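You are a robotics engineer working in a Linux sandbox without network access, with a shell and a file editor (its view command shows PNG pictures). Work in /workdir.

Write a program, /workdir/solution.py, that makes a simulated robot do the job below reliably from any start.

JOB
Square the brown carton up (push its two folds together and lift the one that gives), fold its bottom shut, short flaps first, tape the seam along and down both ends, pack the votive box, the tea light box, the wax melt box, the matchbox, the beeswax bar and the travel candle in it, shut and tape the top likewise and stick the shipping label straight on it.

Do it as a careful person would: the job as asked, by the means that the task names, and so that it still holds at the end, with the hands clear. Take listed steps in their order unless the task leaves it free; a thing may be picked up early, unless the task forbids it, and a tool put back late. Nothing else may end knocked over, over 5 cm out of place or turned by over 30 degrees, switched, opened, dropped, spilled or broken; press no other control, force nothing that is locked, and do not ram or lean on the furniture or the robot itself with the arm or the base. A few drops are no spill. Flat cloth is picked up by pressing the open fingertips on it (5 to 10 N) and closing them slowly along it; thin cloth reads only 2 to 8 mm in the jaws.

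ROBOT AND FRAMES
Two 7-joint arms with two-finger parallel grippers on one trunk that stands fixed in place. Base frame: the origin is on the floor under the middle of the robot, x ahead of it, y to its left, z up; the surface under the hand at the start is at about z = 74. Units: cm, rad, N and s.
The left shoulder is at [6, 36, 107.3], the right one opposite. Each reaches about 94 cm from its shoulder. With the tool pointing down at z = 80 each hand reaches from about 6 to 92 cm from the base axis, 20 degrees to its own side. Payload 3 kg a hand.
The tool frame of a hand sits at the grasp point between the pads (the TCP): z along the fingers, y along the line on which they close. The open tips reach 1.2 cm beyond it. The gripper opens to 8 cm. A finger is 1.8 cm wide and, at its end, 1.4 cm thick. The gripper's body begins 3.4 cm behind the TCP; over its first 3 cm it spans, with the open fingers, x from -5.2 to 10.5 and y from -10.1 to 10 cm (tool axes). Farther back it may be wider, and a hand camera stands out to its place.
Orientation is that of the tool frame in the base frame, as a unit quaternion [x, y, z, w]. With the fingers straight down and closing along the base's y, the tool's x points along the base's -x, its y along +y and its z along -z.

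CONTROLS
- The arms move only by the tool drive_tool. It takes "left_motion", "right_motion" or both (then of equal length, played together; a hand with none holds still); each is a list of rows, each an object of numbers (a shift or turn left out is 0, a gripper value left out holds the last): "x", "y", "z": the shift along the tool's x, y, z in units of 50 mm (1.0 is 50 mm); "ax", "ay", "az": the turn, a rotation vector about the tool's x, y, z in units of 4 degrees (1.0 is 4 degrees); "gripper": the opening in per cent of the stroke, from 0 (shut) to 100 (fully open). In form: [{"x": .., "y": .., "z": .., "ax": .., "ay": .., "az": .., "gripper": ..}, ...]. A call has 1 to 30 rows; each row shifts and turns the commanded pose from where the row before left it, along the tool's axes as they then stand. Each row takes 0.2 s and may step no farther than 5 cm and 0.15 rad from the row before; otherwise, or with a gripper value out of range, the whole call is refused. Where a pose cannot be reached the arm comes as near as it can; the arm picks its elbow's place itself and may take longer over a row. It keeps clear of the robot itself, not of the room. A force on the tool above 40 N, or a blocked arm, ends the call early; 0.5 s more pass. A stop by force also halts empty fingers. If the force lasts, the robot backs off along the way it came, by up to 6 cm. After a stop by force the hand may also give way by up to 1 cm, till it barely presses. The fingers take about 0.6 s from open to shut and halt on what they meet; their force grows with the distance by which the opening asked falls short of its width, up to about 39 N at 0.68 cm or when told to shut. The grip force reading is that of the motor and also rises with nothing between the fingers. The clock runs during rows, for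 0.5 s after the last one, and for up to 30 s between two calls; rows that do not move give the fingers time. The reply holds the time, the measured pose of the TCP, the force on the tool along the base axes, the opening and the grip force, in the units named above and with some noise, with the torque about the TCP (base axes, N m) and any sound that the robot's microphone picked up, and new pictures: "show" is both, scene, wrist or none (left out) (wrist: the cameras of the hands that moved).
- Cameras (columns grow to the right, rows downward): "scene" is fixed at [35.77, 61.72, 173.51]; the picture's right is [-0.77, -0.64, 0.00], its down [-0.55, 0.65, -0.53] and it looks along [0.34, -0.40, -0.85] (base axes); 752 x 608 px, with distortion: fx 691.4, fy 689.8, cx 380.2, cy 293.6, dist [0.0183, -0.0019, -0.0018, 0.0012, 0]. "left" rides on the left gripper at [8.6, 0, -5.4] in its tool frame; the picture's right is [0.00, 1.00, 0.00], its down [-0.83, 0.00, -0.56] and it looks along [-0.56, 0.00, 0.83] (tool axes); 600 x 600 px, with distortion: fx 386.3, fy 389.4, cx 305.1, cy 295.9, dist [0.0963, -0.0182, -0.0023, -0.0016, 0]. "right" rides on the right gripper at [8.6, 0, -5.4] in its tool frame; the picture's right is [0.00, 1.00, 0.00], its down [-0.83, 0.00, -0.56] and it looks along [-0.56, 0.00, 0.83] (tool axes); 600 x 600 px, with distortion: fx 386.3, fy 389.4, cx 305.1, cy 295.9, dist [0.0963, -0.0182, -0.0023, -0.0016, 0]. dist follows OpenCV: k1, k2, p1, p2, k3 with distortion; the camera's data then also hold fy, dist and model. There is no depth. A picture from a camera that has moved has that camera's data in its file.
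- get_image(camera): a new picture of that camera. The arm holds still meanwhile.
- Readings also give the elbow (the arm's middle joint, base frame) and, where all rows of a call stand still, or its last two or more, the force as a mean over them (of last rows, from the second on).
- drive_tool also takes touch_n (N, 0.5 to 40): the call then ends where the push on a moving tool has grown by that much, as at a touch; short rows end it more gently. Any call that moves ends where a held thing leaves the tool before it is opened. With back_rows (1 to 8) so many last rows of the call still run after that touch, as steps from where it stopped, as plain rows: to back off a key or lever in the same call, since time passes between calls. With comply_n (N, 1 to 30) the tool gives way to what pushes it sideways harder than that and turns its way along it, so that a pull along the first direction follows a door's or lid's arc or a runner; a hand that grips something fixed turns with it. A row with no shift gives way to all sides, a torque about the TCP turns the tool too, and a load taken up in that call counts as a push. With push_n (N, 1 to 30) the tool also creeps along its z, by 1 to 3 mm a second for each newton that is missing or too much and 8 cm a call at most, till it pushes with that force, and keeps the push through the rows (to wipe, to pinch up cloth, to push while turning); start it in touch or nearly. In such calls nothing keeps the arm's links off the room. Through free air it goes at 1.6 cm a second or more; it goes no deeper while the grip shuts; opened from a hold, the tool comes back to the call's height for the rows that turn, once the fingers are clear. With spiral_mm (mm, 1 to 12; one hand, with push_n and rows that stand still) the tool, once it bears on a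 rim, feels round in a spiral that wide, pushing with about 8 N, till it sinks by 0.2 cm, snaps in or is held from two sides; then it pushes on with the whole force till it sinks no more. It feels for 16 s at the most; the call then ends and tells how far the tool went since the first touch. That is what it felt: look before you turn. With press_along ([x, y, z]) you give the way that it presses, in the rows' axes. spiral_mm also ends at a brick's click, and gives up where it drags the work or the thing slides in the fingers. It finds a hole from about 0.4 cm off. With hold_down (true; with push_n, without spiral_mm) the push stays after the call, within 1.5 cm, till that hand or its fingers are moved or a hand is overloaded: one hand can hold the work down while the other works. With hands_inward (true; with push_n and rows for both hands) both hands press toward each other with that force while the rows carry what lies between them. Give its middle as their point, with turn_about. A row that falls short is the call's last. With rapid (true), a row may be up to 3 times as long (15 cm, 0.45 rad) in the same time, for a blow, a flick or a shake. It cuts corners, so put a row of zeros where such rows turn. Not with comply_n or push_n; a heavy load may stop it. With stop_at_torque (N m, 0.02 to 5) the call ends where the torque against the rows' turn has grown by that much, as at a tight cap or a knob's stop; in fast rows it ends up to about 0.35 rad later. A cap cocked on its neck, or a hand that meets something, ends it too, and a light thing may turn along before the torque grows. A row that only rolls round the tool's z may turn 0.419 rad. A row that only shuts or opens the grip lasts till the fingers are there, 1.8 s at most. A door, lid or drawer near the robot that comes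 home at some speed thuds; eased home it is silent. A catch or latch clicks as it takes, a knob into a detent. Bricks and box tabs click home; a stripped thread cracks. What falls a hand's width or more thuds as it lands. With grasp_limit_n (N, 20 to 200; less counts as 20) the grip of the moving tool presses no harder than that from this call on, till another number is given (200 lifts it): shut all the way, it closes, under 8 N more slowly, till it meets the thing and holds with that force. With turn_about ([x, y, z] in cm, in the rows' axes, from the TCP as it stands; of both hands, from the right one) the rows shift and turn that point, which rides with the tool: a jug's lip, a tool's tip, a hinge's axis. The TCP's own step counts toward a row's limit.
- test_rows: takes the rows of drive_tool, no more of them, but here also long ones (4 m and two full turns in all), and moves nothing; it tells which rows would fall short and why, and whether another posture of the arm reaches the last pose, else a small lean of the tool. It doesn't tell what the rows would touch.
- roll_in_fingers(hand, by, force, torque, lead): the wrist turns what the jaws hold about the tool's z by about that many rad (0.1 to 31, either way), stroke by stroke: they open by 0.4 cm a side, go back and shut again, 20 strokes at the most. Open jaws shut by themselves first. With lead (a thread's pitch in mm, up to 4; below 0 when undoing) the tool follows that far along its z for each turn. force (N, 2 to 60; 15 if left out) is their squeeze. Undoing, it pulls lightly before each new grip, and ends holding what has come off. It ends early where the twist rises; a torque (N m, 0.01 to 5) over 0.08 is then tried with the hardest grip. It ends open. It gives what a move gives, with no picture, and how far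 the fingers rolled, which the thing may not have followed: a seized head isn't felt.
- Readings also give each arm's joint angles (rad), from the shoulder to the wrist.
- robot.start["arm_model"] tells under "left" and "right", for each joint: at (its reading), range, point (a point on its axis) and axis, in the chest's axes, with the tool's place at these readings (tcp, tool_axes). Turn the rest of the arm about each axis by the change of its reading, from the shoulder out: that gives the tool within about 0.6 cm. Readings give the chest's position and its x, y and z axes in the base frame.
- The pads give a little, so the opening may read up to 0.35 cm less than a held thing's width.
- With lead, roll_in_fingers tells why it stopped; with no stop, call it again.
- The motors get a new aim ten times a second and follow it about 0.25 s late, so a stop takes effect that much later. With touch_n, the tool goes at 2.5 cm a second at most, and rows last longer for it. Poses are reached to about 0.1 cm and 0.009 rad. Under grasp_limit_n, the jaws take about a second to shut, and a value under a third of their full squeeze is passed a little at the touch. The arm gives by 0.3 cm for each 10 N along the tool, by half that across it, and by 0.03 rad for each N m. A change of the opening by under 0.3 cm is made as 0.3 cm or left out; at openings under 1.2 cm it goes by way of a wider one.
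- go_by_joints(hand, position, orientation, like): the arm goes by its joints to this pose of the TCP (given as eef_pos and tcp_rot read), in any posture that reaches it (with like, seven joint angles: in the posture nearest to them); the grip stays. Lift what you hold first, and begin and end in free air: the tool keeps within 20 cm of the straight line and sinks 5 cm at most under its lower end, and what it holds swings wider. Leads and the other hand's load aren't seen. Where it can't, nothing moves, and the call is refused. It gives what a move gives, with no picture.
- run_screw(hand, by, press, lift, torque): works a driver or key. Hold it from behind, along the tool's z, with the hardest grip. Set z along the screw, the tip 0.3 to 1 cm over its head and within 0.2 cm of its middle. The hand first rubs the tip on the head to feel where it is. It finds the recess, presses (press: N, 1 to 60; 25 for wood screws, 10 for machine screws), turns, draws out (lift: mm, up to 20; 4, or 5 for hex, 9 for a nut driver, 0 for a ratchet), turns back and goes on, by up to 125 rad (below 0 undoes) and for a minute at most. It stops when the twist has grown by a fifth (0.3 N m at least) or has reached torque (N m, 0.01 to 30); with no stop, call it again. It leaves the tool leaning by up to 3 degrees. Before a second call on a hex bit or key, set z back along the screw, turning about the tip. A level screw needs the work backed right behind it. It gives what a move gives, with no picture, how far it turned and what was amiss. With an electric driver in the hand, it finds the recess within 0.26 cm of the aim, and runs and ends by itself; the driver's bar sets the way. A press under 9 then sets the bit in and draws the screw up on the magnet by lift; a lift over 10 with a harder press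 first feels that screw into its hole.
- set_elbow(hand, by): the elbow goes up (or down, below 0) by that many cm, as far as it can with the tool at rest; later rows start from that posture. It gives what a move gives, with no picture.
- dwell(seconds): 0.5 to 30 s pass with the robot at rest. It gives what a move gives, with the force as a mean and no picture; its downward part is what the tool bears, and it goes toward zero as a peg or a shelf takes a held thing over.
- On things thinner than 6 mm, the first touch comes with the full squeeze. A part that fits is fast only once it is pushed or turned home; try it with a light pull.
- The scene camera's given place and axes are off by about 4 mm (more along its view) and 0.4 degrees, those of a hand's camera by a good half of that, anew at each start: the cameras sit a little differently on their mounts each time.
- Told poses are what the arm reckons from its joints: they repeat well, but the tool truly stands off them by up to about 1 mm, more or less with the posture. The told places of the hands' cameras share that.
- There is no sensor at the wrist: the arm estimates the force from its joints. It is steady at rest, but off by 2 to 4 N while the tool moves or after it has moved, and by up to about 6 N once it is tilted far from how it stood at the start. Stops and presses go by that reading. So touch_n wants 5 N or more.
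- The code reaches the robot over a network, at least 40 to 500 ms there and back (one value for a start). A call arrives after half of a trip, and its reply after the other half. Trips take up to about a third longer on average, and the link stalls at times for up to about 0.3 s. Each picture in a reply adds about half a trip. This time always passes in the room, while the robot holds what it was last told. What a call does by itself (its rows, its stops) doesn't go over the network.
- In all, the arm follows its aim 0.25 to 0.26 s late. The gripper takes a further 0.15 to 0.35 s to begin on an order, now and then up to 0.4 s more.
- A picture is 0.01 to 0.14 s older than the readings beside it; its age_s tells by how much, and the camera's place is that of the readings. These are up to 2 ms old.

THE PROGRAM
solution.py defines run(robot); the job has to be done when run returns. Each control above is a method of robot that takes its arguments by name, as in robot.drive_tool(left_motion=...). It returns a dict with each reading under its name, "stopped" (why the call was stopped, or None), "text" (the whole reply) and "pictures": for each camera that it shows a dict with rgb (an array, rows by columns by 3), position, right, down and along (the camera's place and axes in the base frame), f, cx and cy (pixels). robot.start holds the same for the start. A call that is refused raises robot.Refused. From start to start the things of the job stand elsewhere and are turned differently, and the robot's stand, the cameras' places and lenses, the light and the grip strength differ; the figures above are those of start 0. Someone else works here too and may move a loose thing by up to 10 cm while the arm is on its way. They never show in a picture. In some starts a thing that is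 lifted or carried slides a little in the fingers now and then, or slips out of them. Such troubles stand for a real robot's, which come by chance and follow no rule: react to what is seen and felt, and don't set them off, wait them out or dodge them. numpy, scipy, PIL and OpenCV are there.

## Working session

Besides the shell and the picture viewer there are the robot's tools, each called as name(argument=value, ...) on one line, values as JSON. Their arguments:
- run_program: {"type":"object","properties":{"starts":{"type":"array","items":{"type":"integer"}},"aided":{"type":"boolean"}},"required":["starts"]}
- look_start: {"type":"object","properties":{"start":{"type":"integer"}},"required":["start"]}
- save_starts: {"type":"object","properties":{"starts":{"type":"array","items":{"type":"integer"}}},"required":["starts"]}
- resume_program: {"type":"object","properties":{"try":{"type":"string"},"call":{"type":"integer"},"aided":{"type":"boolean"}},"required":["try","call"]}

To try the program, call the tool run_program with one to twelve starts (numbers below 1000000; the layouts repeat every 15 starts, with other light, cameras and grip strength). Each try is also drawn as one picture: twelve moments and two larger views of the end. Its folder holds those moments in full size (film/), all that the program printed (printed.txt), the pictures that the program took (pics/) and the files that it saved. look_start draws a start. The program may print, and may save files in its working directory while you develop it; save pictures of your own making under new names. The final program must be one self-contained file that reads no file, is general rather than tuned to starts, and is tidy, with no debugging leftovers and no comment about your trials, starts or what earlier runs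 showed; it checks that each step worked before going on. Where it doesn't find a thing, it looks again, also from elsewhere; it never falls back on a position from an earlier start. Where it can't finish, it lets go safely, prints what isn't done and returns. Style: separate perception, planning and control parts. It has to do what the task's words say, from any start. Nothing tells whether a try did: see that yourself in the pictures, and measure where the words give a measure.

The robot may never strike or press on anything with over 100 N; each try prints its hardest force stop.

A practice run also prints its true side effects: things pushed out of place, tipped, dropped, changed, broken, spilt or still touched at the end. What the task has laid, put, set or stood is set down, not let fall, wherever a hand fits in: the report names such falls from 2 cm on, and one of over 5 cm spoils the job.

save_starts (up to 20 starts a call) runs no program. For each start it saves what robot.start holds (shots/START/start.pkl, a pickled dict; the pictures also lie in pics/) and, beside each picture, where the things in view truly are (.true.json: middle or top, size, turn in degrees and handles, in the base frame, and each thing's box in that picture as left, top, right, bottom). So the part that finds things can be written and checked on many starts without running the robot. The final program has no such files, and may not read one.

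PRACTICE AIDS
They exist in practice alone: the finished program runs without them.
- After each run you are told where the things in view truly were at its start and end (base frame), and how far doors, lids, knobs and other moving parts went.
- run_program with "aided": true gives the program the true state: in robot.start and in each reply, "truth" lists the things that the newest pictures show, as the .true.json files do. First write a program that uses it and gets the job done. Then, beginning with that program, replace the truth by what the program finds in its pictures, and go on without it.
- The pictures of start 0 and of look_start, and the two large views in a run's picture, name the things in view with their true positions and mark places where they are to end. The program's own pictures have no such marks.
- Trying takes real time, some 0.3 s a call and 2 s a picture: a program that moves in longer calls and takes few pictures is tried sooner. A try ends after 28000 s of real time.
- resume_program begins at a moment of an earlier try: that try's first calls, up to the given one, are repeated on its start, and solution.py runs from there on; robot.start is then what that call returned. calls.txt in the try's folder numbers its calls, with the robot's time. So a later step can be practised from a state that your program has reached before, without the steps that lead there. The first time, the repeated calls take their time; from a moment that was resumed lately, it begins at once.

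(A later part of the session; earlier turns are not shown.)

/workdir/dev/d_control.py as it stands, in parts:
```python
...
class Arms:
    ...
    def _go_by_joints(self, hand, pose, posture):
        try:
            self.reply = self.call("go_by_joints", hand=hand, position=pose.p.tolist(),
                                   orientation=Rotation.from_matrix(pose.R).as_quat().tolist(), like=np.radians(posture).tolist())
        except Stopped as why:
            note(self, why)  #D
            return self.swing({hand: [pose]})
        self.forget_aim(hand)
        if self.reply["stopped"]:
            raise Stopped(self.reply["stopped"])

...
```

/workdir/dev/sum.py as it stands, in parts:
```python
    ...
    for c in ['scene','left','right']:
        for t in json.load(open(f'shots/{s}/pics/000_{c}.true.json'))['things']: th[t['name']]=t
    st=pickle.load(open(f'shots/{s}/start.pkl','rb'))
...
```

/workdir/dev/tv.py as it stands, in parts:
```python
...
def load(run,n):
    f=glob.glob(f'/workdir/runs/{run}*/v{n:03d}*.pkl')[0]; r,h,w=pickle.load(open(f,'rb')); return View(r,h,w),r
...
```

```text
truly, at the start (base frame, cm): brown carton middle [70.7, 8.7, 74.2], turned -88.0 degrees; votive box middle [75.4, 28.2, 76.1], turned 56.0 degrees; brown carton inside top [66.3, 8.6, 82.3], turned -88.0 degrees; tea light box middle [67.2, 37.4, 75.7], turned 21.0 degrees; wax melt box middle [88.6, 38.7, 75.4], turned 131.0 degrees; matchbox middle [83.6, 28.1, 74.9], turned 73.0 degrees; beeswax bar middle [89.6, 13.2, 75.1], turned -154.0 degrees; travel candle middle [61.5, 50.0, 75.8], turned -156.0 degrees; shipping label middle [76.7, -46.4, 81.5], turned -79.0 degrees; brown carton back bottom flap middle [62.1, -7.5, 75.1], turned to 0.0 degrees (shut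 90.0, open 0.0); brown carton right bottom flap middle [62.5, -10.5, 74.5], turned to -0.0 degrees (shut 90.0, open 0.0); brown carton back wall middle [71.2, -7.3, 75.1], turned to 178.0 degrees (shut 90.0, open 0.0); brown carton right wall middle [71.3, -10.3, 74.5], turned to 2.0 degrees (shut 90.0, open 0.0); brown carton front bottom flap middle [61.6, 8.5, 74.2], turned to 0.0 degrees (shut 90.0, open 0.0); brown carton left bottom flap middle [61.9, 11.5, 74.8], turned to 0.0 degrees (shut 90.0, open 0.0); brown carton right top flap middle [80.0, -10.0, 74.5], turned to -0.0 degrees (shut 90.0, open 0.0)
truly, at the end (base frame, cm): brown carton middle [62.8, 15.6, 79.2], turned -2.0 degrees; shipping label middle [62.4, 4.0, 84.5], turned -93.0 degrees; brown carton left top flap middle [55.6, 7.8, 83.9], turned to 90.0 degrees (shut 90.0, open 0.0); brown carton front top flap middle [62.7, 11.5, 84.3], turned to 90.3 degrees (shut 90.0, open 0.0); brown carton left wall middle [51.6, 7.8, 79.2], turned to 88.2 degrees (shut 90.0, open 0.0); brown carton back top flap middle [62.8, 3.3, 84.3], turned to 90.1 degrees (shut 90.0, open 0.0); brown carton right top flap middle [69.9, 7.0, 83.9], turned to 90.0 degrees (shut 90.0, open 0.0); brown carton front bottom flap middle [62.7, 11.5, 74.2], turned to 90.0 degrees (shut 90.0, open 0.0); brown carton back wall middle [62.7, -0.8, 79.2], turned to 91.8 degrees (shut 90.0, open 0.0); brown carton right wall middle [73.9, 7.0, 79.2], turned to 88.2 degrees (shut 90.0, open 0.0); brown carton back bottom flap middle [62.8, 3.3, 74.2], turned to 90.0 degrees (shut 90.0, open 0.0)
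truly, parts that move: brown carton back bottom flap turns from 90 (shut) to 0 (open) degrees: 0 at the start, -2.6 to 90.3 on the way, 90 at the end; brown carton right bottom flap turns from 90 (shut) to 0 (open) degrees: -0 at the start, -0 to 119.2 on the way, 89.8 at the end; brown carton back wall turns from 90 (shut) to 0 (open) degrees: 178 at the start, 45 to 178 on the way, 91.8 at the end; brown carton right wall turns from 90 (shut) to 0 (open) degrees: 2 at the start, 2 to 135 on the way, 88.2 at the end; brown carton front bottom flap turns from 90 (shut) to 0 (open) degrees: 0 at the start, -1.5 to 90.3 on the way, 90 at the end; brown carton left bottom flap turns from 90 (shut) to 0 (open) degrees: 0 at the start, 0 to 120.6 on the way, 89.7 at the end; brown carton right top flap turns from 90 (shut) to 0 (open) degrees: -0 at the start, -0 to 115.5 on the way, 90 at the end; brown carton back top flap turns from 90 (shut) to 0 (open) degrees: 0 at the start, -90.7 to 90.3 on the way, 90.1 at the end
The carton is packed, taped and labelled.

start 69: the program ran to its end; ended at 1254 s after 630 calls; force stops 0; side effects: none; picture: runs/097_start69/film.png
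truly, at the start (base frame, cm): brown carton middle [72.4, 9.9, 74.2], turned -88.0 degrees; votive box middle [57.7, 26.8, 76.1], turned -109.0 degrees; brown carton inside top [67.9, 9.7, 82.3], turned -88.0 degrees; tea light box middle [72.0, 38.0, 75.7], turned -92.0 degrees; wax melt box middle [80.5, 40.4, 75.4], turned -44.0 degrees; matchbox middle [91.1, 33.8, 74.9], turned 81.0 degrees; beeswax bar middle [91.1, 16.7, 75.1], turned 94.0 degrees; travel candle middle [71.1, 47.2, 75.8], turned 75.0 degrees; shipping label middle [77.5, -44.0, 81.5], turned -90.0 degrees; brown carton back bottom flap middle [63.9, -6.4, 75.1], turned to 0.0 degrees (shut 90.0, open 0.0); brown carton right bottom flap middle [64.4, -9.4, 74.5], turned to -0.0 degrees (shut 90.0, open 0.0); brown carton back wall middle [73.0, -6.1, 75.1], turned to 178.0 degrees (shut 90.0, open 0.0); brown carton right wall middle [73.1, -9.1, 74.5], turned to 2.0 degrees (shut 90.0, open 0.0); red tape gun middle [73.9, -29.1, 76.9], turned 10.0 degrees; brown carton right top flap middle [81.8, -8.8, 74.5], turned to -0.0 degrees (shut 90.0, open 0.0); brown carton back top flap middle [82.1, -5.8, 75.1], turned to 0.0 degrees (shut 90.0, open 0.0)
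truly, at the end (base frame, cm): brown carton middle [62.1, 14.8, 79.2], turned -2.0 degrees; shipping label middle [61.3, 3.1, 84.5], turned -91.0 degrees; brown carton left top flap middle [54.9, 6.9, 83.9], turned to 90.0 degrees (shut 90.0, open 0.0); brown carton front top flap middle [62.0, 10.8, 84.3], turned to 90.3 degrees (shut 90.0, open 0.0); brown carton left wall middle [50.8, 7.0, 79.2], turned to 89.1 degrees (shut 90.0, open 0.0); brown carton back top flap middle [62.0, 2.5, 84.3], turned to 90.1 degrees (shut 90.0, open 0.0); brown carton right top flap middle [69.1, 6.4, 83.9], turned to 90.0 degrees (shut 90.0, open 0.0); brown carton front bottom flap middle [62.0, 10.8, 74.2], turned to 90.0 degrees (shut 90.0, open 0.0); brown carton back wall middle [61.9, -1.5, 79.2], turned to 90.9 degrees (shut 90.0, open 0.0); brown carton right wall middle [73.2, 6.3, 79.2], turned to 89.1 degrees (shut 90.0, open 0.0); brown carton back bottom flap middle [62.0, 2.5, 74.2], turned to 90.0 degrees (shut 90.0, open 0.0)
truly, parts that move: brown carton back bottom flap turns from 90 (shut) to 0 (open) degrees: 0 at the start, -2.5 to 90.3 on the way, 90 at the end; brown carton right bottom flap turns from 90 (shut) to 0 (open) degrees: -0 at the start, -0 to 122 on the way, 89.8 at the end; brown carton back wall turns from 90 (shut) to 0 (open) degrees: 178 at the start, 45 to 178 on the way, 90.9 at the end; brown carton right wall turns from 90 (shut) to 0 (open) degrees: 2 at the start, 2 to 135 on the way, 89.1 at the end; brown carton right top flap turns from 90 (shut) to 0 (open) degrees: -0 at the start, -0 to 125.1 on the way, 90 at the end; brown carton back top flap turns from 90 (shut) to 0 (open) degrees: 0 at the start, -91.2 to 90.3 on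 the way, 90.1 at the end; brown carton left bottom flap turns from 90 (shut) to 0 (open) degrees: 0 at the start, 0 to 122.1 on the way, 89.7 at the end; brown carton front bottom flap turns from 90 (shut) to 0 (open) degrees: 0 at the start, -1.5 to 90.3 on the way, 90 at the end
Trying again: the fingers did not close on the tea light box
Trying again: stopped in row 28 (right hand): the held thing left the tool; the commanded pose is now the measured one
Could not put it back: the gun has slipped out of the fingers
The carton is packed, taped and labelled.

start 70: the program ran to its end; ended at 1080 s after 554 calls; force stops 0; side effects: none; picture: runs/097_start70/film.png
truly, at the start (base frame, cm): brown carton middle [73.0, 18.0, 74.2], turned -90.0 degrees; votive box middle [63.5, 42.0, 76.1], turned 167.0 degrees; brown carton inside top [68.5, 18.0, 82.3], turned -90.0 degrees; tea light box middle [75.0, 38.0, 75.7], turned -59.0 degrees; wax melt box middle [88.9, 46.8, 75.4], turned -88.0 degrees; matchbox middle [90.4, 14.2, 74.9], turned -41.0 degrees; beeswax bar middle [81.7, 48.4, 75.1], turned 114.0 degrees; travel candle middle [55.8, 43.9, 75.8], turned -68.0 degrees; shipping label middle [77.5, -34.0, 81.5], turned -90.0 degrees; brown carton left bottom flap middle [64.3, 21.0, 74.8], turned to 0.0 degrees (shut 90.0, open 0.0); brown carton right bottom flap middle [64.3, -1.0, 74.5], turned to -0.0 degrees (shut 90.0, open 0.0); red tape gun middle [73.9, -19.1, 76.9], turned 10.0 degrees; brown carton back bottom flap middle [63.9, 2.0, 75.1], turned to 0.0 degrees (shut 90.0, open 0.0); brown carton front bottom flap middle [63.9, 18.0, 74.2], turned to 0.0 degrees (shut 90.0, open 0.0); brown carton right wall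 middle [73.0, -1.0, 74.5], turned to 2.0 degrees (shut 90.0, open 0.0); brown carton back wall middle [73.0, 2.0, 75.1], turned to 178.0 degrees (shut 90.0, open 0.0)
truly, at the end (base frame, cm): brown carton middle [62.7, 14.8, 79.2], turned -2.0 degrees; shipping label middle [62.2, 2.9, 84.5], turned -92.0 degrees; brown carton left top flap middle [55.5, 7.0, 83.9], turned to 90.0 degrees (shut 90.0, open 0.0); brown carton front top flap middle [62.5, 10.7, 84.3], turned to 90.3 degrees (shut 90.0, open 0.0); brown carton left wall middle [51.5, 7.0, 79.2], turned to 88.2 degrees (shut 90.0, open 0.0); brown carton back top flap middle [62.7, 2.5, 84.3], turned to 90.1 degrees (shut 90.0, open 0.0); brown carton right top flap middle [69.7, 6.3, 83.9], turned to 90.0 degrees (shut 90.0, open 0.0); brown carton front bottom flap middle [62.5, 10.7, 74.2], turned to 90.0 degrees (shut 90.0, open 0.0); brown carton back wall middle [62.6, -1.6, 79.2], turned to 91.8 degrees (shut 90.0, open 0.0); brown carton right wall middle [73.8, 6.2, 79.2], turned to 88.2 degrees (shut 90.0, open 0.0); brown carton back bottom flap middle [62.7, 2.5, 74.2], turned to 90.0 degrees (shut 90.0, open 0.0)
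truly, parts that move: brown carton left bottom flap turns from 90 (shut) to 0 (open) degrees: 0 at the start, 0 to 120.1 on the way, 89.7 at the end; brown carton right bottom flap turns from 90 (shut) to 0 (open) degrees: -0 at the start, -0 to 120.4 on the way, 89.7 at the end; brown carton back bottom flap turns from 90 (shut) to 0 (open) degrees: 0 at the start, -2.5 to 90.3 on the way, 90 at the end; brown carton front bottom flap turns from 90 (shut) to 0 (open) degrees: 0 at the start, -1.5 to 90.3 on the way, 90 at the end; brown carton right wall turns from 90 (shut) to 0 (open) degrees: 2 at the start, 2 to 135 on the way, 88.2 at the end; brown carton back wall turns from 90 (shut) to 0 (open) degrees: 178 at the start, 45 to 178 on the way, 91.8 at the end; brown carton left wall turns from 90 (shut) to 0 (open) degrees: 2 at the start, 2 to 108.9 on the way, 88.2 at the end; brown carton left top flap turns from 90 (shut) to 0 (open) degrees: 0 at the start, 0 to 119.6 on the way, 90 at the end
The carton is packed, taped and labelled.

start 71: the program ran to its end; ended at 1025 s after 536 calls; force stops 0; side effects: none; picture: runs/097_start71/film.png
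truly, at the start (base frame, cm): brown carton middle [73.0, 13.0, 74.2], turned -90.0 degrees; votive box middle [64.1, 35.0, 76.1], turned 16.0 degrees; brown carton inside top [68.5, 13.0, 82.3], turned -90.0 degrees; tea light box middle [62.7, 51.4, 75.7], turned 135.0 degrees; wax melt box middle [85.7, 52.2, 75.4], turned 72.0 degrees; matchbox middle [72.9, 51.0, 74.9], turned -83.0 degrees; beeswax bar middle [76.0, 35.2, 75.1], turned -173.0 degrees; travel candle middle [84.7, 31.7, 75.8], turned 138.0 degrees; shipping label middle [77.5, -39.0, 81.5], turned -90.0 degrees; brown carton back bottom flap middle [63.9, -3.0, 75.1], turned to 0.0 degrees (shut 90.0, open 0.0); brown carton back wall middle [73.0, -3.0, 75.1], turned to 178.0 degrees (shut 90.0, open 0.0); brown carton back top flap middle [82.1, -3.0, 75.1], turned to 0.0 degrees (shut 90.0, open 0.0); brown carton front bottom flap middle [63.9, 13.0, 74.2], turned to 0.0 degrees (shut 90.0, open 0.0); red tape gun middle [73.9, -24.1, 76.9], turned 10.0 degrees; brown carton left bottom flap middle [64.3, 16.0, 74.8], turned to 0.0 degrees (shut 90.0, open 0.0); brown carton left wall middle [73.0, 16.0, 74.8], turned to 2.0 degrees (shut 90.0, open 0.0)
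truly, at the end (base frame, cm): brown carton middle [63.1, 15.8, 79.2], turned 0.0 degrees; shipping label middle [63.4, 4.1, 84.5], turned -90.0 degrees; brown carton left top flap middle [56.3, 7.7, 83.9], turned to 90.0 degrees (shut 90.0, open 0.0); brown carton front top flap middle [63.1, 11.7, 84.3], turned to 90.3 degrees (shut 90.0, open 0.0); brown carton left wall middle [52.3, 7.6, 79.2], turned to 87.7 degrees (shut 90.0, open 0.0); brown carton back top flap middle [63.8, 3.5, 84.3], turned to 90.1 degrees (shut 90.0, open 0.0); brown carton right top flap middle [70.6, 7.5, 83.9], turned to 90.0 degrees (shut 90.0, open 0.0); brown carton front bottom flap middle [63.1, 11.7, 74.2], turned to 90.0 degrees (shut 90.0, open 0.0); brown carton back wall middle [63.8, -0.6, 79.2], turned to 92.3 degrees (shut 90.0, open 0.0); brown carton right wall middle [74.6, 7.6, 79.2], turned to 87.7 degrees (shut 90.0, open 0.0); brown carton back bottom flap middle [63.8, 3.5, 74.2], turned to 90.0 degrees (shut 90.0, open 0.0)
truly, parts that move: brown carton back bottom flap turns from 90 (shut) to 0 (open) degrees: 0 at the start, -2.5 to 90.3 on the way, 90 at the end; brown carton back wall turns from 90 (shut) to 0 (open) degrees: 178 at the start, 45 to 178 on the way, 92.3 at the end; brown carton back top flap turns from 90 (shut) to 0 (open) degrees: 0 at the start, -90.5 to 90.3 on the way, 90.1 at the end; brown carton front bottom flap turns from 90 (shut) to 0 (open) degrees: 0 at the start, -1.5 to 90.3 on the way, 90 at the end; brown carton left bottom flap turns from 90 (shut) to 0 (open) degrees: 0 at the start, 0 to 121.4 on the way, 89.7 at the end; brown carton left wall turns from 90 (shut) to 0 (open) degrees: 2 at the start, 2 to 108.8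 on the way, 87.7 at the end; brown carton right bottom flap turns from 90 (shut) to 0 (open) degrees: -0 at the start, -0 to 120 on the way, 89.8 at the end; brown carton left top flap turns from 90 (shut) to 0 (open) degrees: 0 at the start, 0 to 118 on the way, 90 at the end
The carton is packed, taped and labelled.

start 72: the program ran to its end; ended at 1111 s after 594 calls; force stops 0; side effects: none; picture: runs/097_start72/film.png
truly, at the start (base frame, cm): brown carton middle [72.7, 9.3, 74.2], turned -98.0 degrees; votive box middle [71.5, 46.7, 76.1], turned -11.0 degrees; brown carton inside top [68.3, 9.9, 82.3], turned -98.0 degrees; tea light box middle [86.1, 34.2, 75.7], turned 169.0 degrees; wax melt box middle [83.6, 43.8, 75.4], turned 125.0 degrees; matchbox middle [91.7, 13.8, 74.9], turned -124.0 degrees; beeswax bar middle [89.8, 25.1, 75.1], turned 21.0 degrees; travel candle middle [58.8, 43.9, 75.8], turned 21.0 degrees; shipping label middle [77.5, -44.0, 81.5], turned -90.0 degrees; brown carton back bottom flap middle [61.3, -5.2, 75.1], turned to 0.0 degrees (shut 90.0, open 0.0); brown carton right bottom flap middle [61.3, -8.3, 74.5], turned to -0.0 degrees (shut 90.0, open 0.0); brown carton back wall middle [70.4, -6.6, 75.1], turned to 178.0 degrees (shut 90.0, open 0.0); brown carton front bottom flap middle [63.6, 10.6, 74.2], turned to 0.0 degrees (shut 90.0, open 0.0); brown carton left bottom flap middle [64.4, 13.5, 74.8], turned to 0.0 degrees (shut 90.0, open 0.0); brown carton left wall middle [73.1, 12.2, 74.8], turned to 2.0 degrees (shut 90.0, open 0.0); brown carton back top flap middle [79.4, -7.9, 75.1], turned to 0.0 degrees (shut 90.0, open 0.0)
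truly, at the end (base frame, cm): brown carton middle [62.4, 14.8, 79.2], turned -3.0 degrees; shipping label middle [61.4, 2.8, 84.5], turned -93.0 degrees; brown carton left top flap middle [55.0, 7.0, 83.9], turned to 90.0 degrees (shut 90.0, open 0.0); brown carton front top flap middle [62.2, 10.7, 84.3], turned to 90.3 degrees (shut 90.0, open 0.0); brown carton left wall middle [50.9, 7.1, 79.2], turned to 89.1 degrees (shut 90.0, open 0.0); brown carton back top flap middle [62.0, 2.5, 84.3], turned to 90.1 degrees (shut 90.0, open 0.0); brown carton right top flap middle [69.2, 6.2, 83.9], turned to 90.0 degrees (shut 90.0, open 0.0); brown carton back wall middle [61.8, -1.6, 79.2], turned to 90.9 degrees (shut 90.0, open 0.0); brown carton right wall middle [73.3, 6.0, 79.2], turned to 89.1 degrees (shut 90.0, open 0.0); brown carton back bottom flap middle [62.0, 2.5, 74.2], turned to 90.0 degrees (shut 90.0, open 0.0)
truly, parts that move: brown carton back bottom flap turns from 90 (shut) to 0 (open) degrees: 0 at the start, -2.9 to 90.3 on the way, 90 at the end; brown carton right bottom flap turns from 90 (shut) to 0 (open) degrees: -0 at the start, -0 to 120.1 on the way, 89.8 at the end; brown carton back wall turns from 90 (shut) to 0 (open) degrees: 178 at the start, 45 to 178 on the way, 90.9 at the end; brown carton front bottom flap turns from 90 (shut) to 0 (open) degrees: 0 at the start, -1.5 to 90.3 on the way, 90 at the end; brown carton left bottom flap turns from 90 (shut) to 0 (open) degrees: 0 at the start, 0 to 118.4 on the way, 89.7 at the end; brown carton left wall turns from 90 (shut) to 0 (open) degrees: 2 at the start, 2 to 109.7 on the way, 89.1 at the end; brown carton back top flap turns from 90 (shut) to 0 (open) degrees: 0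 at the start, -89.5 to 90.3 on the way, 90.1 at the end; brown carton right wall turns from 90 (shut) to 0 (open) degrees: 2 at the start, 2 to 135 on the way, 89.1 at the end
Trying again: stopped in row 3 (left hand): the held thing left the tool; the commanded pose is now the measured one
The carton is packed, taped and labelled.

start 73: the program ran to its end; ended at 411 s after 229 calls; force stops 0; side effects: none; picture: runs/097_start73/film.png
truly, at the start (base frame, cm): brown carton middle [64.2, 15.3, 74.2], turned -82.0 degrees; votive box middle [58.6, 44.3, 76.1], turned -99.0 degrees; brown carton inside top [59.8, 14.7, 82.3], turned -82.0 degrees; tea light box middle [72.5, 55.8, 75.7], turned 121.0 degrees; wax melt box middle [82.8, 26.6, 75.4], turned -94.0 degrees; matchbox middle [91.5, 50.8, 74.9], turned 168.0 degrees; beeswax bar middle [69.1, 42.1, 75.1], turned 102.0 degrees; travel candle middle [78.7, 40.8, 75.8], turned 153.0 degrees; shipping label middle [69.4, -37.1, 81.5], turned -117.0 degrees; bell arm middle [24.0, 71.0, 77.5], turned 0.0 degrees; vane wheel middle [35.0, 86.0, 80.6], turned 0.0 degrees; brown carton back bottom flap middle [57.2, -1.7, 75.1], turned to 0.0 degrees (shut 90.0, open 0.0); brown carton right bottom flap middle [58.0, -4.7, 74.5], turned to -0.0 degrees (shut 90.0, open 0.0); chime base middle [3.0, 84.0, 77.9], turned 0.0 degrees; brown carton front bottom flap middle [55.1, 14.1, 74.2], turned to 0.0 degrees (shut 90.0, open 0.0); brown carton back wall middle [66.3, -0.5, 75.1], turned to 178.0 degrees (shut 90.0, open 0.0)
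truly, at the end (base frame, cm): brown carton middle [65.1, 15.0, 87.1], turned 174.0 degrees; votive box middle [58.6, 44.3, 76.1], turned -99.0 degrees; brown carton inside top [64.2, 6.9, 91.6], turned 174.0 degrees; tea light box middle [72.5, 55.8, 75.7], turned 121.0 degrees; wax melt box middle [82.8, 26.6, 75.4], turned -94.0 degrees; matchbox middle [60.9, 55.3, 74.9], turned 37.0 degrees; beeswax bar middle [69.1, 42.1, 75.1], turned 102.0 degrees; travel candle middle [78.7, 40.8, 75.8], turned 153.0 degrees; shipping label middle [69.4, -37.1, 81.5], turned -117.0 degrees; brown carton right bottom flap middle [56.9, 7.6, 91.8], turned to 90.0 degrees (shut 90.0, open 0.0); brown carton front bottom flap middle [64.6, 11.0, 92.2], turned to 90.3 degrees (shut 90.0, open 0.0); brown carton right wall middle [52.9, 8.1, 87.1], turned to 88.6 degrees (shut 90.0, open 0.0); brown carton back bottom flap middle [63.4, 2.8, 92.2], turned to 90.2 degrees (shut 90.0, open 0.0); brown carton left bottom flap middle [71.1, 6.2, 91.8], turned to 90.0 degrees (shut 90.0, open 0.0); label feeder middle [71.7, -38.3, 77.7], turned -117.0 degrees; red tape gun middle [87.3, -11.0, 76.9], turned -31.0 degrees
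truly, parts that move: brown carton back bottom flap turns from 90 (shut) to 0 (open) degrees: 0 at the start, -2.6 to 90.3 on the way, 90.2 at the end; brown carton right bottom flap turns from 90 (shut) to 0 (open) degrees: -0 at the start, -0 to 117 on the way, 90 at the end; brown carton front bottom flap turns from 90 (shut) to 0 (open) degrees: 0 at the start, -1.5 to 90.3 on the way, 90.3 at the end; brown carton back wall turns from 90 (shut) to 0 (open) degrees: 178 at the start, 45 to 178 on the way, 91.4 at the end; brown carton left wall turns from 90 (shut) to 0 (open) degrees: 2 at the start, 2 to 109.5 on the way, 88.6 at the end; brown carton left bottom flap turns from 90 (shut) to 0 (open) degrees: 0 at the start, 0 to 112.1 on the way, 90 at the end; brown carton left top flap turns from 90 (shut) to 0 (open) degrees: 0 at the start, 0 to 0 on the way, -0 at the end; brown carton front top flap turns from 90 (shut) to 0 (open) degrees: 0 at the start, 0 to 0 on the way, 0 at the end
Trying again: stopped in row 4 (left hand): the held thing left the tool; the commanded pose is now the measured one
Trying again: stopped in row 6 (right hand): the held thing left the tool; the commanded pose is now the measured one
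Could not put it back: the gun has slipped out of the fingers
Trying again: the tape gun lies out of reach
Trying again: the tape gun lies out of reach
Stopped: the tape gun lies out of reach. Not done: put the tape gun aside; turn the carton over; pack the goods; shut and tape the top; stick the label on; get the label straight; put the tape gun back.

start 74: the program ran to its end; ended at 1126 s after 577 calls; force stops 0; side effects: none; picture: runs/097_start74/film.png
truly, at the start (base frame, cm): brown carton middle [70.4, 6.1, 74.2], turned -95.0 degrees; votive box middle [92.9, 16.5, 76.1], turned -93.0 degrees; brown carton inside top [65.9, 6.5, 82.3], turned -95.0 degrees; tea light box middle [68.1, 43.5, 75.7], turned 138.0 degrees; wax melt box middle [92.8, 27.8, 75.4], turned -163.0 degrees; matchbox middle [72.8, 24.3, 74.9], turned 97.0 degrees; beeswax bar middle [58.6, 44.9, 75.1], turned 101.0 degrees; travel candle middle [79.0, 42.9, 75.8], turned -14.0 degrees; shipping label middle [69.6, -45.0, 81.5], turned -87.0 degrees; brown carton back bottom flap middle [59.8, -9.0, 75.1], turned to 0.0 degrees (shut 90.0, open 0.0); brown carton right bottom flap middle [60.0, -12.0, 74.5], turned to -0.0 degrees (shut 90.0, open 0.0); brown carton front bottom flap middle [61.3, 7.0, 74.2], turned to 0.0 degrees (shut 90.0, open 0.0); brown carton back wall middle [68.9, -9.8, 75.1], turned to 178.0 degrees (shut 90.0, open 0.0); brown carton left bottom flap middle [61.9, 9.9, 74.8], turned to 0.0 degrees (shut 90.0, open 0.0); brown carton right wall middle [68.7, -12.8, 74.5], turned to 2.0 degrees (shut 90.0, open 0.0); brown carton left wall middle [70.7, 9.1, 74.8], turned to 2.0 degrees (shut 90.0, open 0.0)
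truly, at the end (base frame, cm): brown carton middle [63.1, 16.1, 79.2], turned -3.0 degrees; shipping label middle [62.0, 4.4, 84.5], turned -94.0 degrees; brown carton left top flap middle [55.6, 8.4, 83.9], turned to 90.0 degrees (shut 90.0, open 0.0); brown carton front top flap middle [62.9, 12.0, 84.3], turned to 90.3 degrees (shut 90.0, open 0.0); brown carton left wall middle [51.6, 8.6, 79.2], turned to 89.4 degrees (shut 90.0, open 0.0); brown carton back top flap middle [62.6, 3.8, 84.3], turned to 90.1 degrees (shut 90.0, open 0.0); brown carton right top flap middle [69.8, 7.5, 83.9], turned to 90.0 degrees (shut 90.0, open 0.0); brown carton back wall middle [62.3, -0.3, 79.2], turned to 90.6 degrees (shut 90.0, open 0.0); brown carton right wall middle [73.9, 7.3, 79.2], turned to 89.4 degrees (shut 90.0, open 0.0); brown carton back bottom flap middle [62.6, 3.8, 74.2], turned to 90.0 degrees (shut 90.0, open 0.0); label feeder middle [72.2, -44.9, 77.7], turned -87.0 degrees
truly, parts that move: brown carton back bottom flap turns from 90 (shut) to 0 (open) degrees: 0 at the start, -2.6 to 90.3 on the way, 90 at the end; brown carton right bottom flap turns from 90 (shut) to 0 (open) degrees: -0 at the start, -0 to 120.1 on the way, 89.8 at the end; brown carton front bottom flap turns from 90 (shut) to 0 (open) degrees: 0 at the start, -1.5 to 90.3 on the way, 90 at the end; brown carton back wall turns from 90 (shut) to 0 (open) degrees: 178 at the start, 45 to 178 on the way, 90.6 at the end; brown carton left bottom flap turns from 90 (shut) to 0 (open) degrees: 0 at the start, 0 to 122.7 on the way, 89.7 at the end; brown carton right wall turns from 90 (shut) to 0 (open) degrees: 2 at the start, 2 to 135 on the way, 89.4 at the end; brown carton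 left wall turns from 90 (shut) to 0 (open) degrees: 2 at the start, 2 to 108.8 on the way, 89.4 at the end; brown carton left top flap turns from 90 (shut) to 0 (open) degrees: 0 at the start, 0 to 119.6 on the way, 90 at the end
The carton is packed, taped and labelled.

start 75: the program ran to its end; ended at 1052 s after 567 calls; force stops 0; side effects: none; picture: runs/097_start75/film.png
truly, at the start (base frame, cm): brown carton middle [65.7, 14.7, 74.2], turned -67.0 degrees; votive box middle [60.0, 33.2, 76.1], turned 134.0 degrees; brown carton inside top [61.6, 12.9, 82.3], turned -67.0 degrees; tea light box middle [83.7, 56.4, 75.7], turned -113.0 degrees; wax melt box middle [70.6, 45.7, 75.4], turned 22.0 degrees; matchbox middle [72.3, 35.0, 74.9], turned -101.0 degrees; beeswax bar middle [84.7, 29.0, 75.1], turned 24.0 degrees; travel candle middle [54.7, 49.6, 75.8], turned 47.0 degrees; shipping label middle [84.8, -36.6, 81.5], turned -86.0 degrees; brown carton back bottom flap middle [63.5, -3.6, 75.1], turned to 0.0 degrees (shut 90.0, open 0.0); brown carton right bottom flap middle [65.1, -6.2, 74.5], turned to -0.0 degrees (shut 90.0, open 0.0); brown carton back wall middle [72.0, 0.0, 75.1], turned to 178.0 degrees (shut 90.0, open 0.0); brown carton right wall middle [73.1, -2.8, 74.5], turned to 2.0 degrees (shut 90.0, open 0.0); brown carton front bottom flap middle [57.3, 11.1, 74.2], turned to 0.0 degrees (shut 90.0, open 0.0); brown carton left bottom flap middle [56.5, 14.0, 74.8], turned to 0.0 degrees (shut 90.0, open 0.0); brown carton back top flap middle [80.4, 3.5, 75.1], turned to 0.0 degrees (shut 90.0, open 0.0)
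truly, at the end (base frame, cm): brown carton middle [62.7, 16.4, 79.2], turned 0.0 degrees; shipping label middle [63.2, 5.0, 84.5], turned -91.0 degrees; brown carton left top flap middle [55.8, 8.4, 83.9], turned to 90.0 degrees (shut 90.0, open 0.0); brown carton front top flap middle [62.7, 12.4, 84.3], turned to 90.3 degrees (shut 90.0, open 0.0); brown carton left wall middle [51.7, 8.3, 79.2], turned to 88.2 degrees (shut 90.0, open 0.0); brown carton back top flap middle [63.1, 4.1, 84.3], turned to 90.1 degrees (shut 90.0, open 0.0); brown carton right top flap middle [70.0, 8.1, 83.9], turned to 90.0 degrees (shut 90.0, open 0.0); brown carton front bottom flap middle [62.7, 12.4, 74.2], turned to 90.0 degrees (shut 90.0, open 0.0); brown carton back wall middle [63.1, 0.1, 79.2], turned to 91.8 degrees (shut 90.0, open 0.0); brown carton right wall middle [74.1, 8.2, 79.2], turned to 88.2 degrees (shut 90.0, open 0.0); brown carton back bottom flap middle [63.1, 4.1, 74.2], turned to 90.0 degrees (shut 90.0, open 0.0)
truly, parts that move: brown carton back bottom flap turns from 90 (shut) to 0 (open) degrees: 0 at the start, -2.7 to 90.3 on the way, 90 at the end; brown carton right bottom flap turns from 90 (shut) to 0 (open) degrees: -0 at the start, -0 to 115.4 on the way, 89.8 at the end; brown carton back wall turns from 90 (shut) to 0 (open) degrees: 178 at the start, 45 to 178 on the way, 91.8 at the end; brown carton right wall turns from 90 (shut) to 0 (open) degrees: 2 at the start, 2 to 135 on the way, 88.2 at the end; brown carton front bottom flap turns from 90 (shut) to 0 (open) degrees: 0 at the start, -1.5 to 90.3 on the way, 90 at the end; brown carton left bottom flap turns from 90 (shut) to 0 (open) degrees: 0 at the start, 0 to 110.2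 on the way, 89.7 at the end; brown carton back top flap turns from 90 (shut) to 0 (open) degrees: 0 at the start, -91 to 90.3 on the way, 90.1 at the end; brown carton left wall turns from 90 (shut) to 0 (open) degrees: 2 at the start, 2 to 109.3 on the way, 88.2 at the end
Trying again: stopped in row 5 (right hand): the held thing left the tool; the commanded pose is now the measured one
Could not put it back: the gun has slipped out of the fingers
Trying again: stopped in row 4 (left hand): the held thing left the tool; the commanded pose is now the measured one
Trying again: stopped in row 3 (left hand): the held thing left the tool; the commanded pose is now the measured one
The carton is packed, taped and labelled.

start 76: the program ran to its end; ended at 1003 s after 524 calls; force stops 0; side effects: none; picture: runs/097_start76/film.png
truly, at the start (base frame, cm): brown carton middle [73.0, 18.0, 74.2], turned -90.0 degrees; votive box middle [73.2, 57.1, 76.1], turned 25.0 degrees; brown carton inside top [68.5, 18.0, 82.3], turned -90.0 degrees; tea light box middle [73.5, 46.4, 75.7], turned -29.0 degrees; wax melt box middle [85.4, 47.4, 75.4], turned -173.0 degrees; matchbox middle [67.3, 34.0, 74.9], turned -155.0 degrees; beeswax bar middle [86.1, 36.8, 75.1], turned -153.0 degrees; travel candle middle [65.2, 56.2, 75.8], turned 12.0 degrees; shipping label middle [77.5, -34.0, 81.5], turned -90.0 degrees; brown carton back bottom flap middle [63.9, 2.0, 75.1], turned to 0.0 degrees (shut 90.0, open 0.0); brown carton right bottom flap middle [64.3, -1.0, 74.5], turned to -0.0 degrees (shut 90.0, open 0.0); brown carton back wall middle [73.0, 2.0, 75.1], turned to 178.0 degrees (shut 90.0, open 0.0); red tape gun middle [73.9,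 -19.1, 76.9], turned 10.0 degrees; brown carton front bottom flap middle [63.9, 18.0, 74.2], turned to 0.0 degrees (shut 90.0, open 0.0); brown carton left bottom flap middle [64.3, 21.0, 74.8], turned to 0.0 degrees (shut 90.0, open 0.0); brown carton back top flap middle [82.1, 2.0, 75.1], turned to 0.0 degrees (shut 90.0, open 0.0)
truly, at the end (base frame, cm): brown carton middle [63.0, 16.0, 79.2], turned -1.0 degrees; shipping label middle [63.0, 4.4, 84.5], turned -91.0 degrees; brown carton left top flap middle [56.0, 8.0, 83.9], turned to 90.0 degrees (shut 90.0, open 0.0); brown carton front top flap middle [63.0, 11.9, 84.3], turned to 90.3 degrees (shut 90.0, open 0.0); brown carton left wall middle [52.0, 7.9, 79.2], turned to 88.5 degrees (shut 90.0, open 0.0); brown carton back top flap middle [63.3, 3.7, 84.3], turned to 90.1 degrees (shut 90.0, open 0.0); brown carton right top flap middle [70.3, 7.7, 83.9], turned to 90.0 degrees (shut 90.0, open 0.0); brown carton front bottom flap middle [63.0, 11.9, 74.2], turned to 90.0 degrees (shut 90.0, open 0.0); brown carton back wall middle [63.3, -0.4, 79.2], turned to 91.5 degrees (shut 90.0, open 0.0); brown carton right wall middle [74.4, 7.7, 79.2], turned to 88.5 degrees (shut 90.0, open 0.0); brown carton back bottom flap middle [63.3, 3.7, 74.2], turned to 90.0 degrees (shut 90.0, open 0.0)
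truly, parts that move: brown carton back bottom flap turns from 90 (shut) to 0 (open) degrees: 0 at the start, -2.6 to 90.3 on the way, 90 at the end; brown carton right bottom flap turns from 90 (shut) to 0 (open) degrees: -0 at the start, -0 to 120 on the way, 89.8 at the end; brown carton back wall turns from 90 (shut) to 0 (open) degrees: 178 at the start, 45 to 178 on the way, 91.5 at the end; brown carton front bottom flap turns from 90 (shut) to 0 (open) degrees: 0 at the start, -1.5 to 90.3 on the way, 90 at the end; brown carton left bottom flap turns from 90 (shut) to 0 (open) degrees: 0 at the start, 0 to 120.5 on the way, 89.7 at the end; brown carton back top flap turns from 90 (shut) to 0 (open) degrees: 0 at the start, -90.9 to 90.3 on the way, 90.1 at the end; brown carton left wall turns from 90 (shut) to 0 (open) degrees: 2 at the start, 2 to 109.5 on the way, 88.5 at the end; brown carton left top flap turns from 90 (shut) to 0 (open) degrees: 0 at the start, 0 to 119.4 on the way, 90 at the end
The carton is packed, taped and labelled.
```

```bash
cd /workdir; cp dev/[a-e]_*.py bak/; cp solution.py bak/final_097.py
ls runs/097_start65 runs/097_start65/film; ls runs/097_start65/pics | tail -8
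```

```text
runs/097_start65:
calls.txt
film
film.png
pics
printed.txt
solution.py

runs/097_start65/film:
00_0s.png
01_49s.png
02_91s.png
03_121s.png
04_173s.png
05_254s.png
06_349s.png
07_486s.png
08_668s.png
09_783s.png
10_915s.png
11_1064s.png
582_left.json
582_left.png
588_right.json
588_right.png
590_right.json
590_right.png
592_right.json
592_right.png
```

View /workdir/runs/097_start69/film.png

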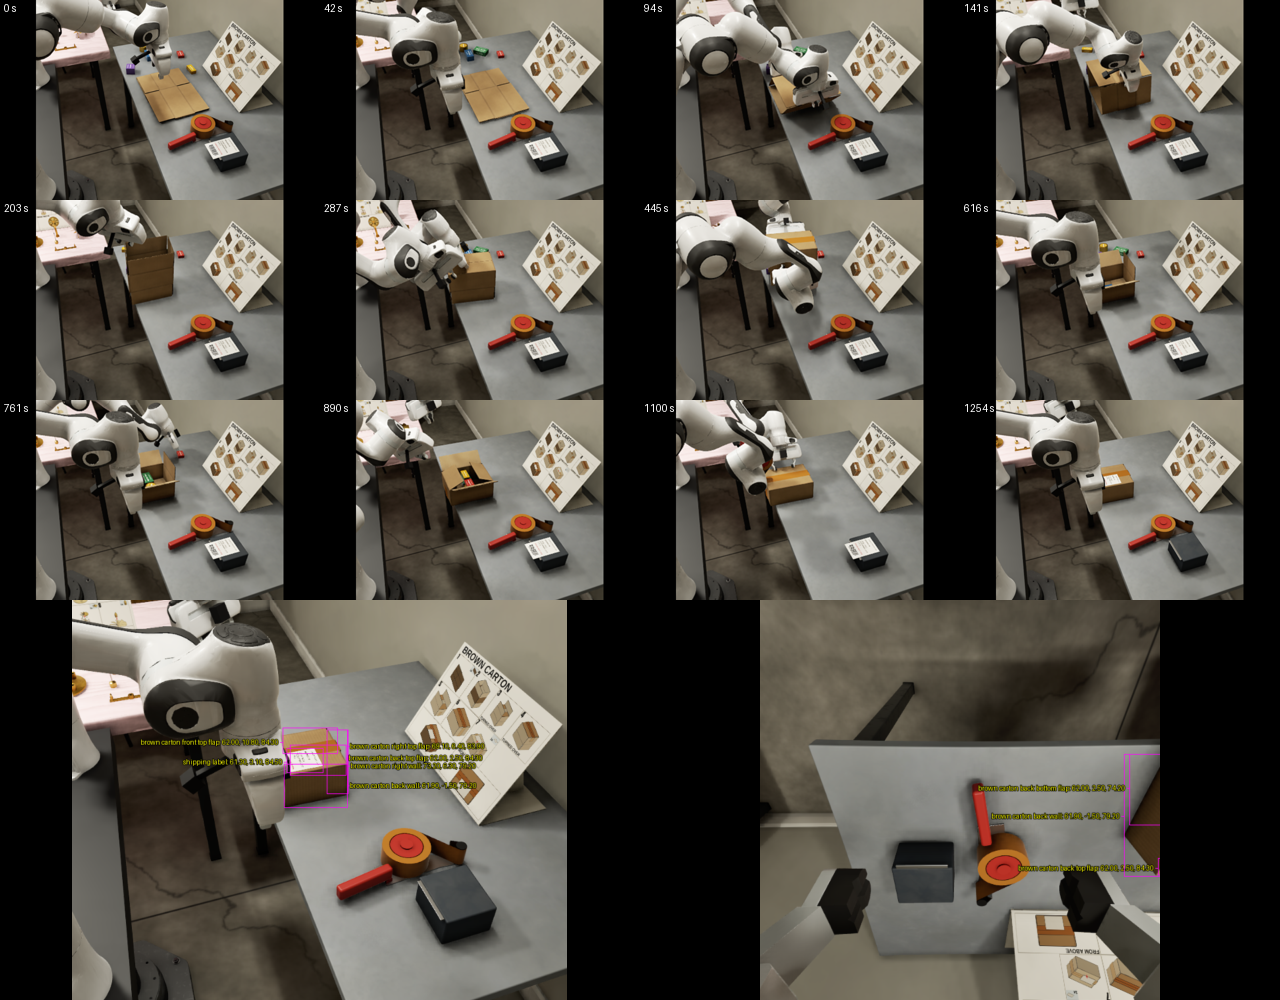

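```bash
cd /workdir/dev; cat ../runs/097_start65/pics/590_right.json | head -c 700; cat > ends.py <<'E'
"""ends.py RUN: for each start, the last view into the packed carton and the last views of the shut one"""
import sys,glob,json,cv2,numpy as np
tiles=[]
for d in sorted(glob.glob(f'/workdir/runs/{sys.argv[1]}*'),key=lambda d:int(d.split('start')[1])):
    P=[(f[:-5]+'.png',json.load(open(f))) for f in sorted(glob.glob(d+'/pics/*.json')) if not f.endswith('.true.json')]
    L=[f for f,j in P if 'left' in f]; R=[f for f,j in P if 'right' in f]
    inside=[f for f,j in P if 'left' in f and abs(j['position'][0]-62)<4 and 8<j['position'][1]<26 and 101<j['position'][2]<109.5]
    row=[cv2.imread(f) for f in ((inside or L)[-1],L[-1],R[-2])]
    row=[row[0][0:480,60:540],row[1][20:380,120:480],row[2][20:380,120:480]]
    t=np.hstack([cv2.resize(i,(270,270),interpolation=cv2.INTER_AREA) for i in row]); cv2.putText(t,d.split('start')[1],(4,22),0,0.8,(255,255,0),2); tiles.append(t)
tiles+=[tiles[0]*0]*(len(tiles)%2)
cv2.imwrite('m.png',np.vstack([np.hstack(tiles[i:i+2]) for i in range(0,len(tiles),2)]))
E
python ends.py 097
```

```text
{"position": [49.9, -3.69, 112.55], "right": [-0.4703, 0.8826, -0.0037], "down": [0.6744, 0.362, 0.6436], "along": [0.5693, 0.3001, -0.7654], "f": 386.3, "cx": 305.1, "cy": 295.9, "fy": 389.4, "dist": [0.0963, -0.0182, -0.0023, -0.0016, 0], "model": "radial", "age_s": 0.04}
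```

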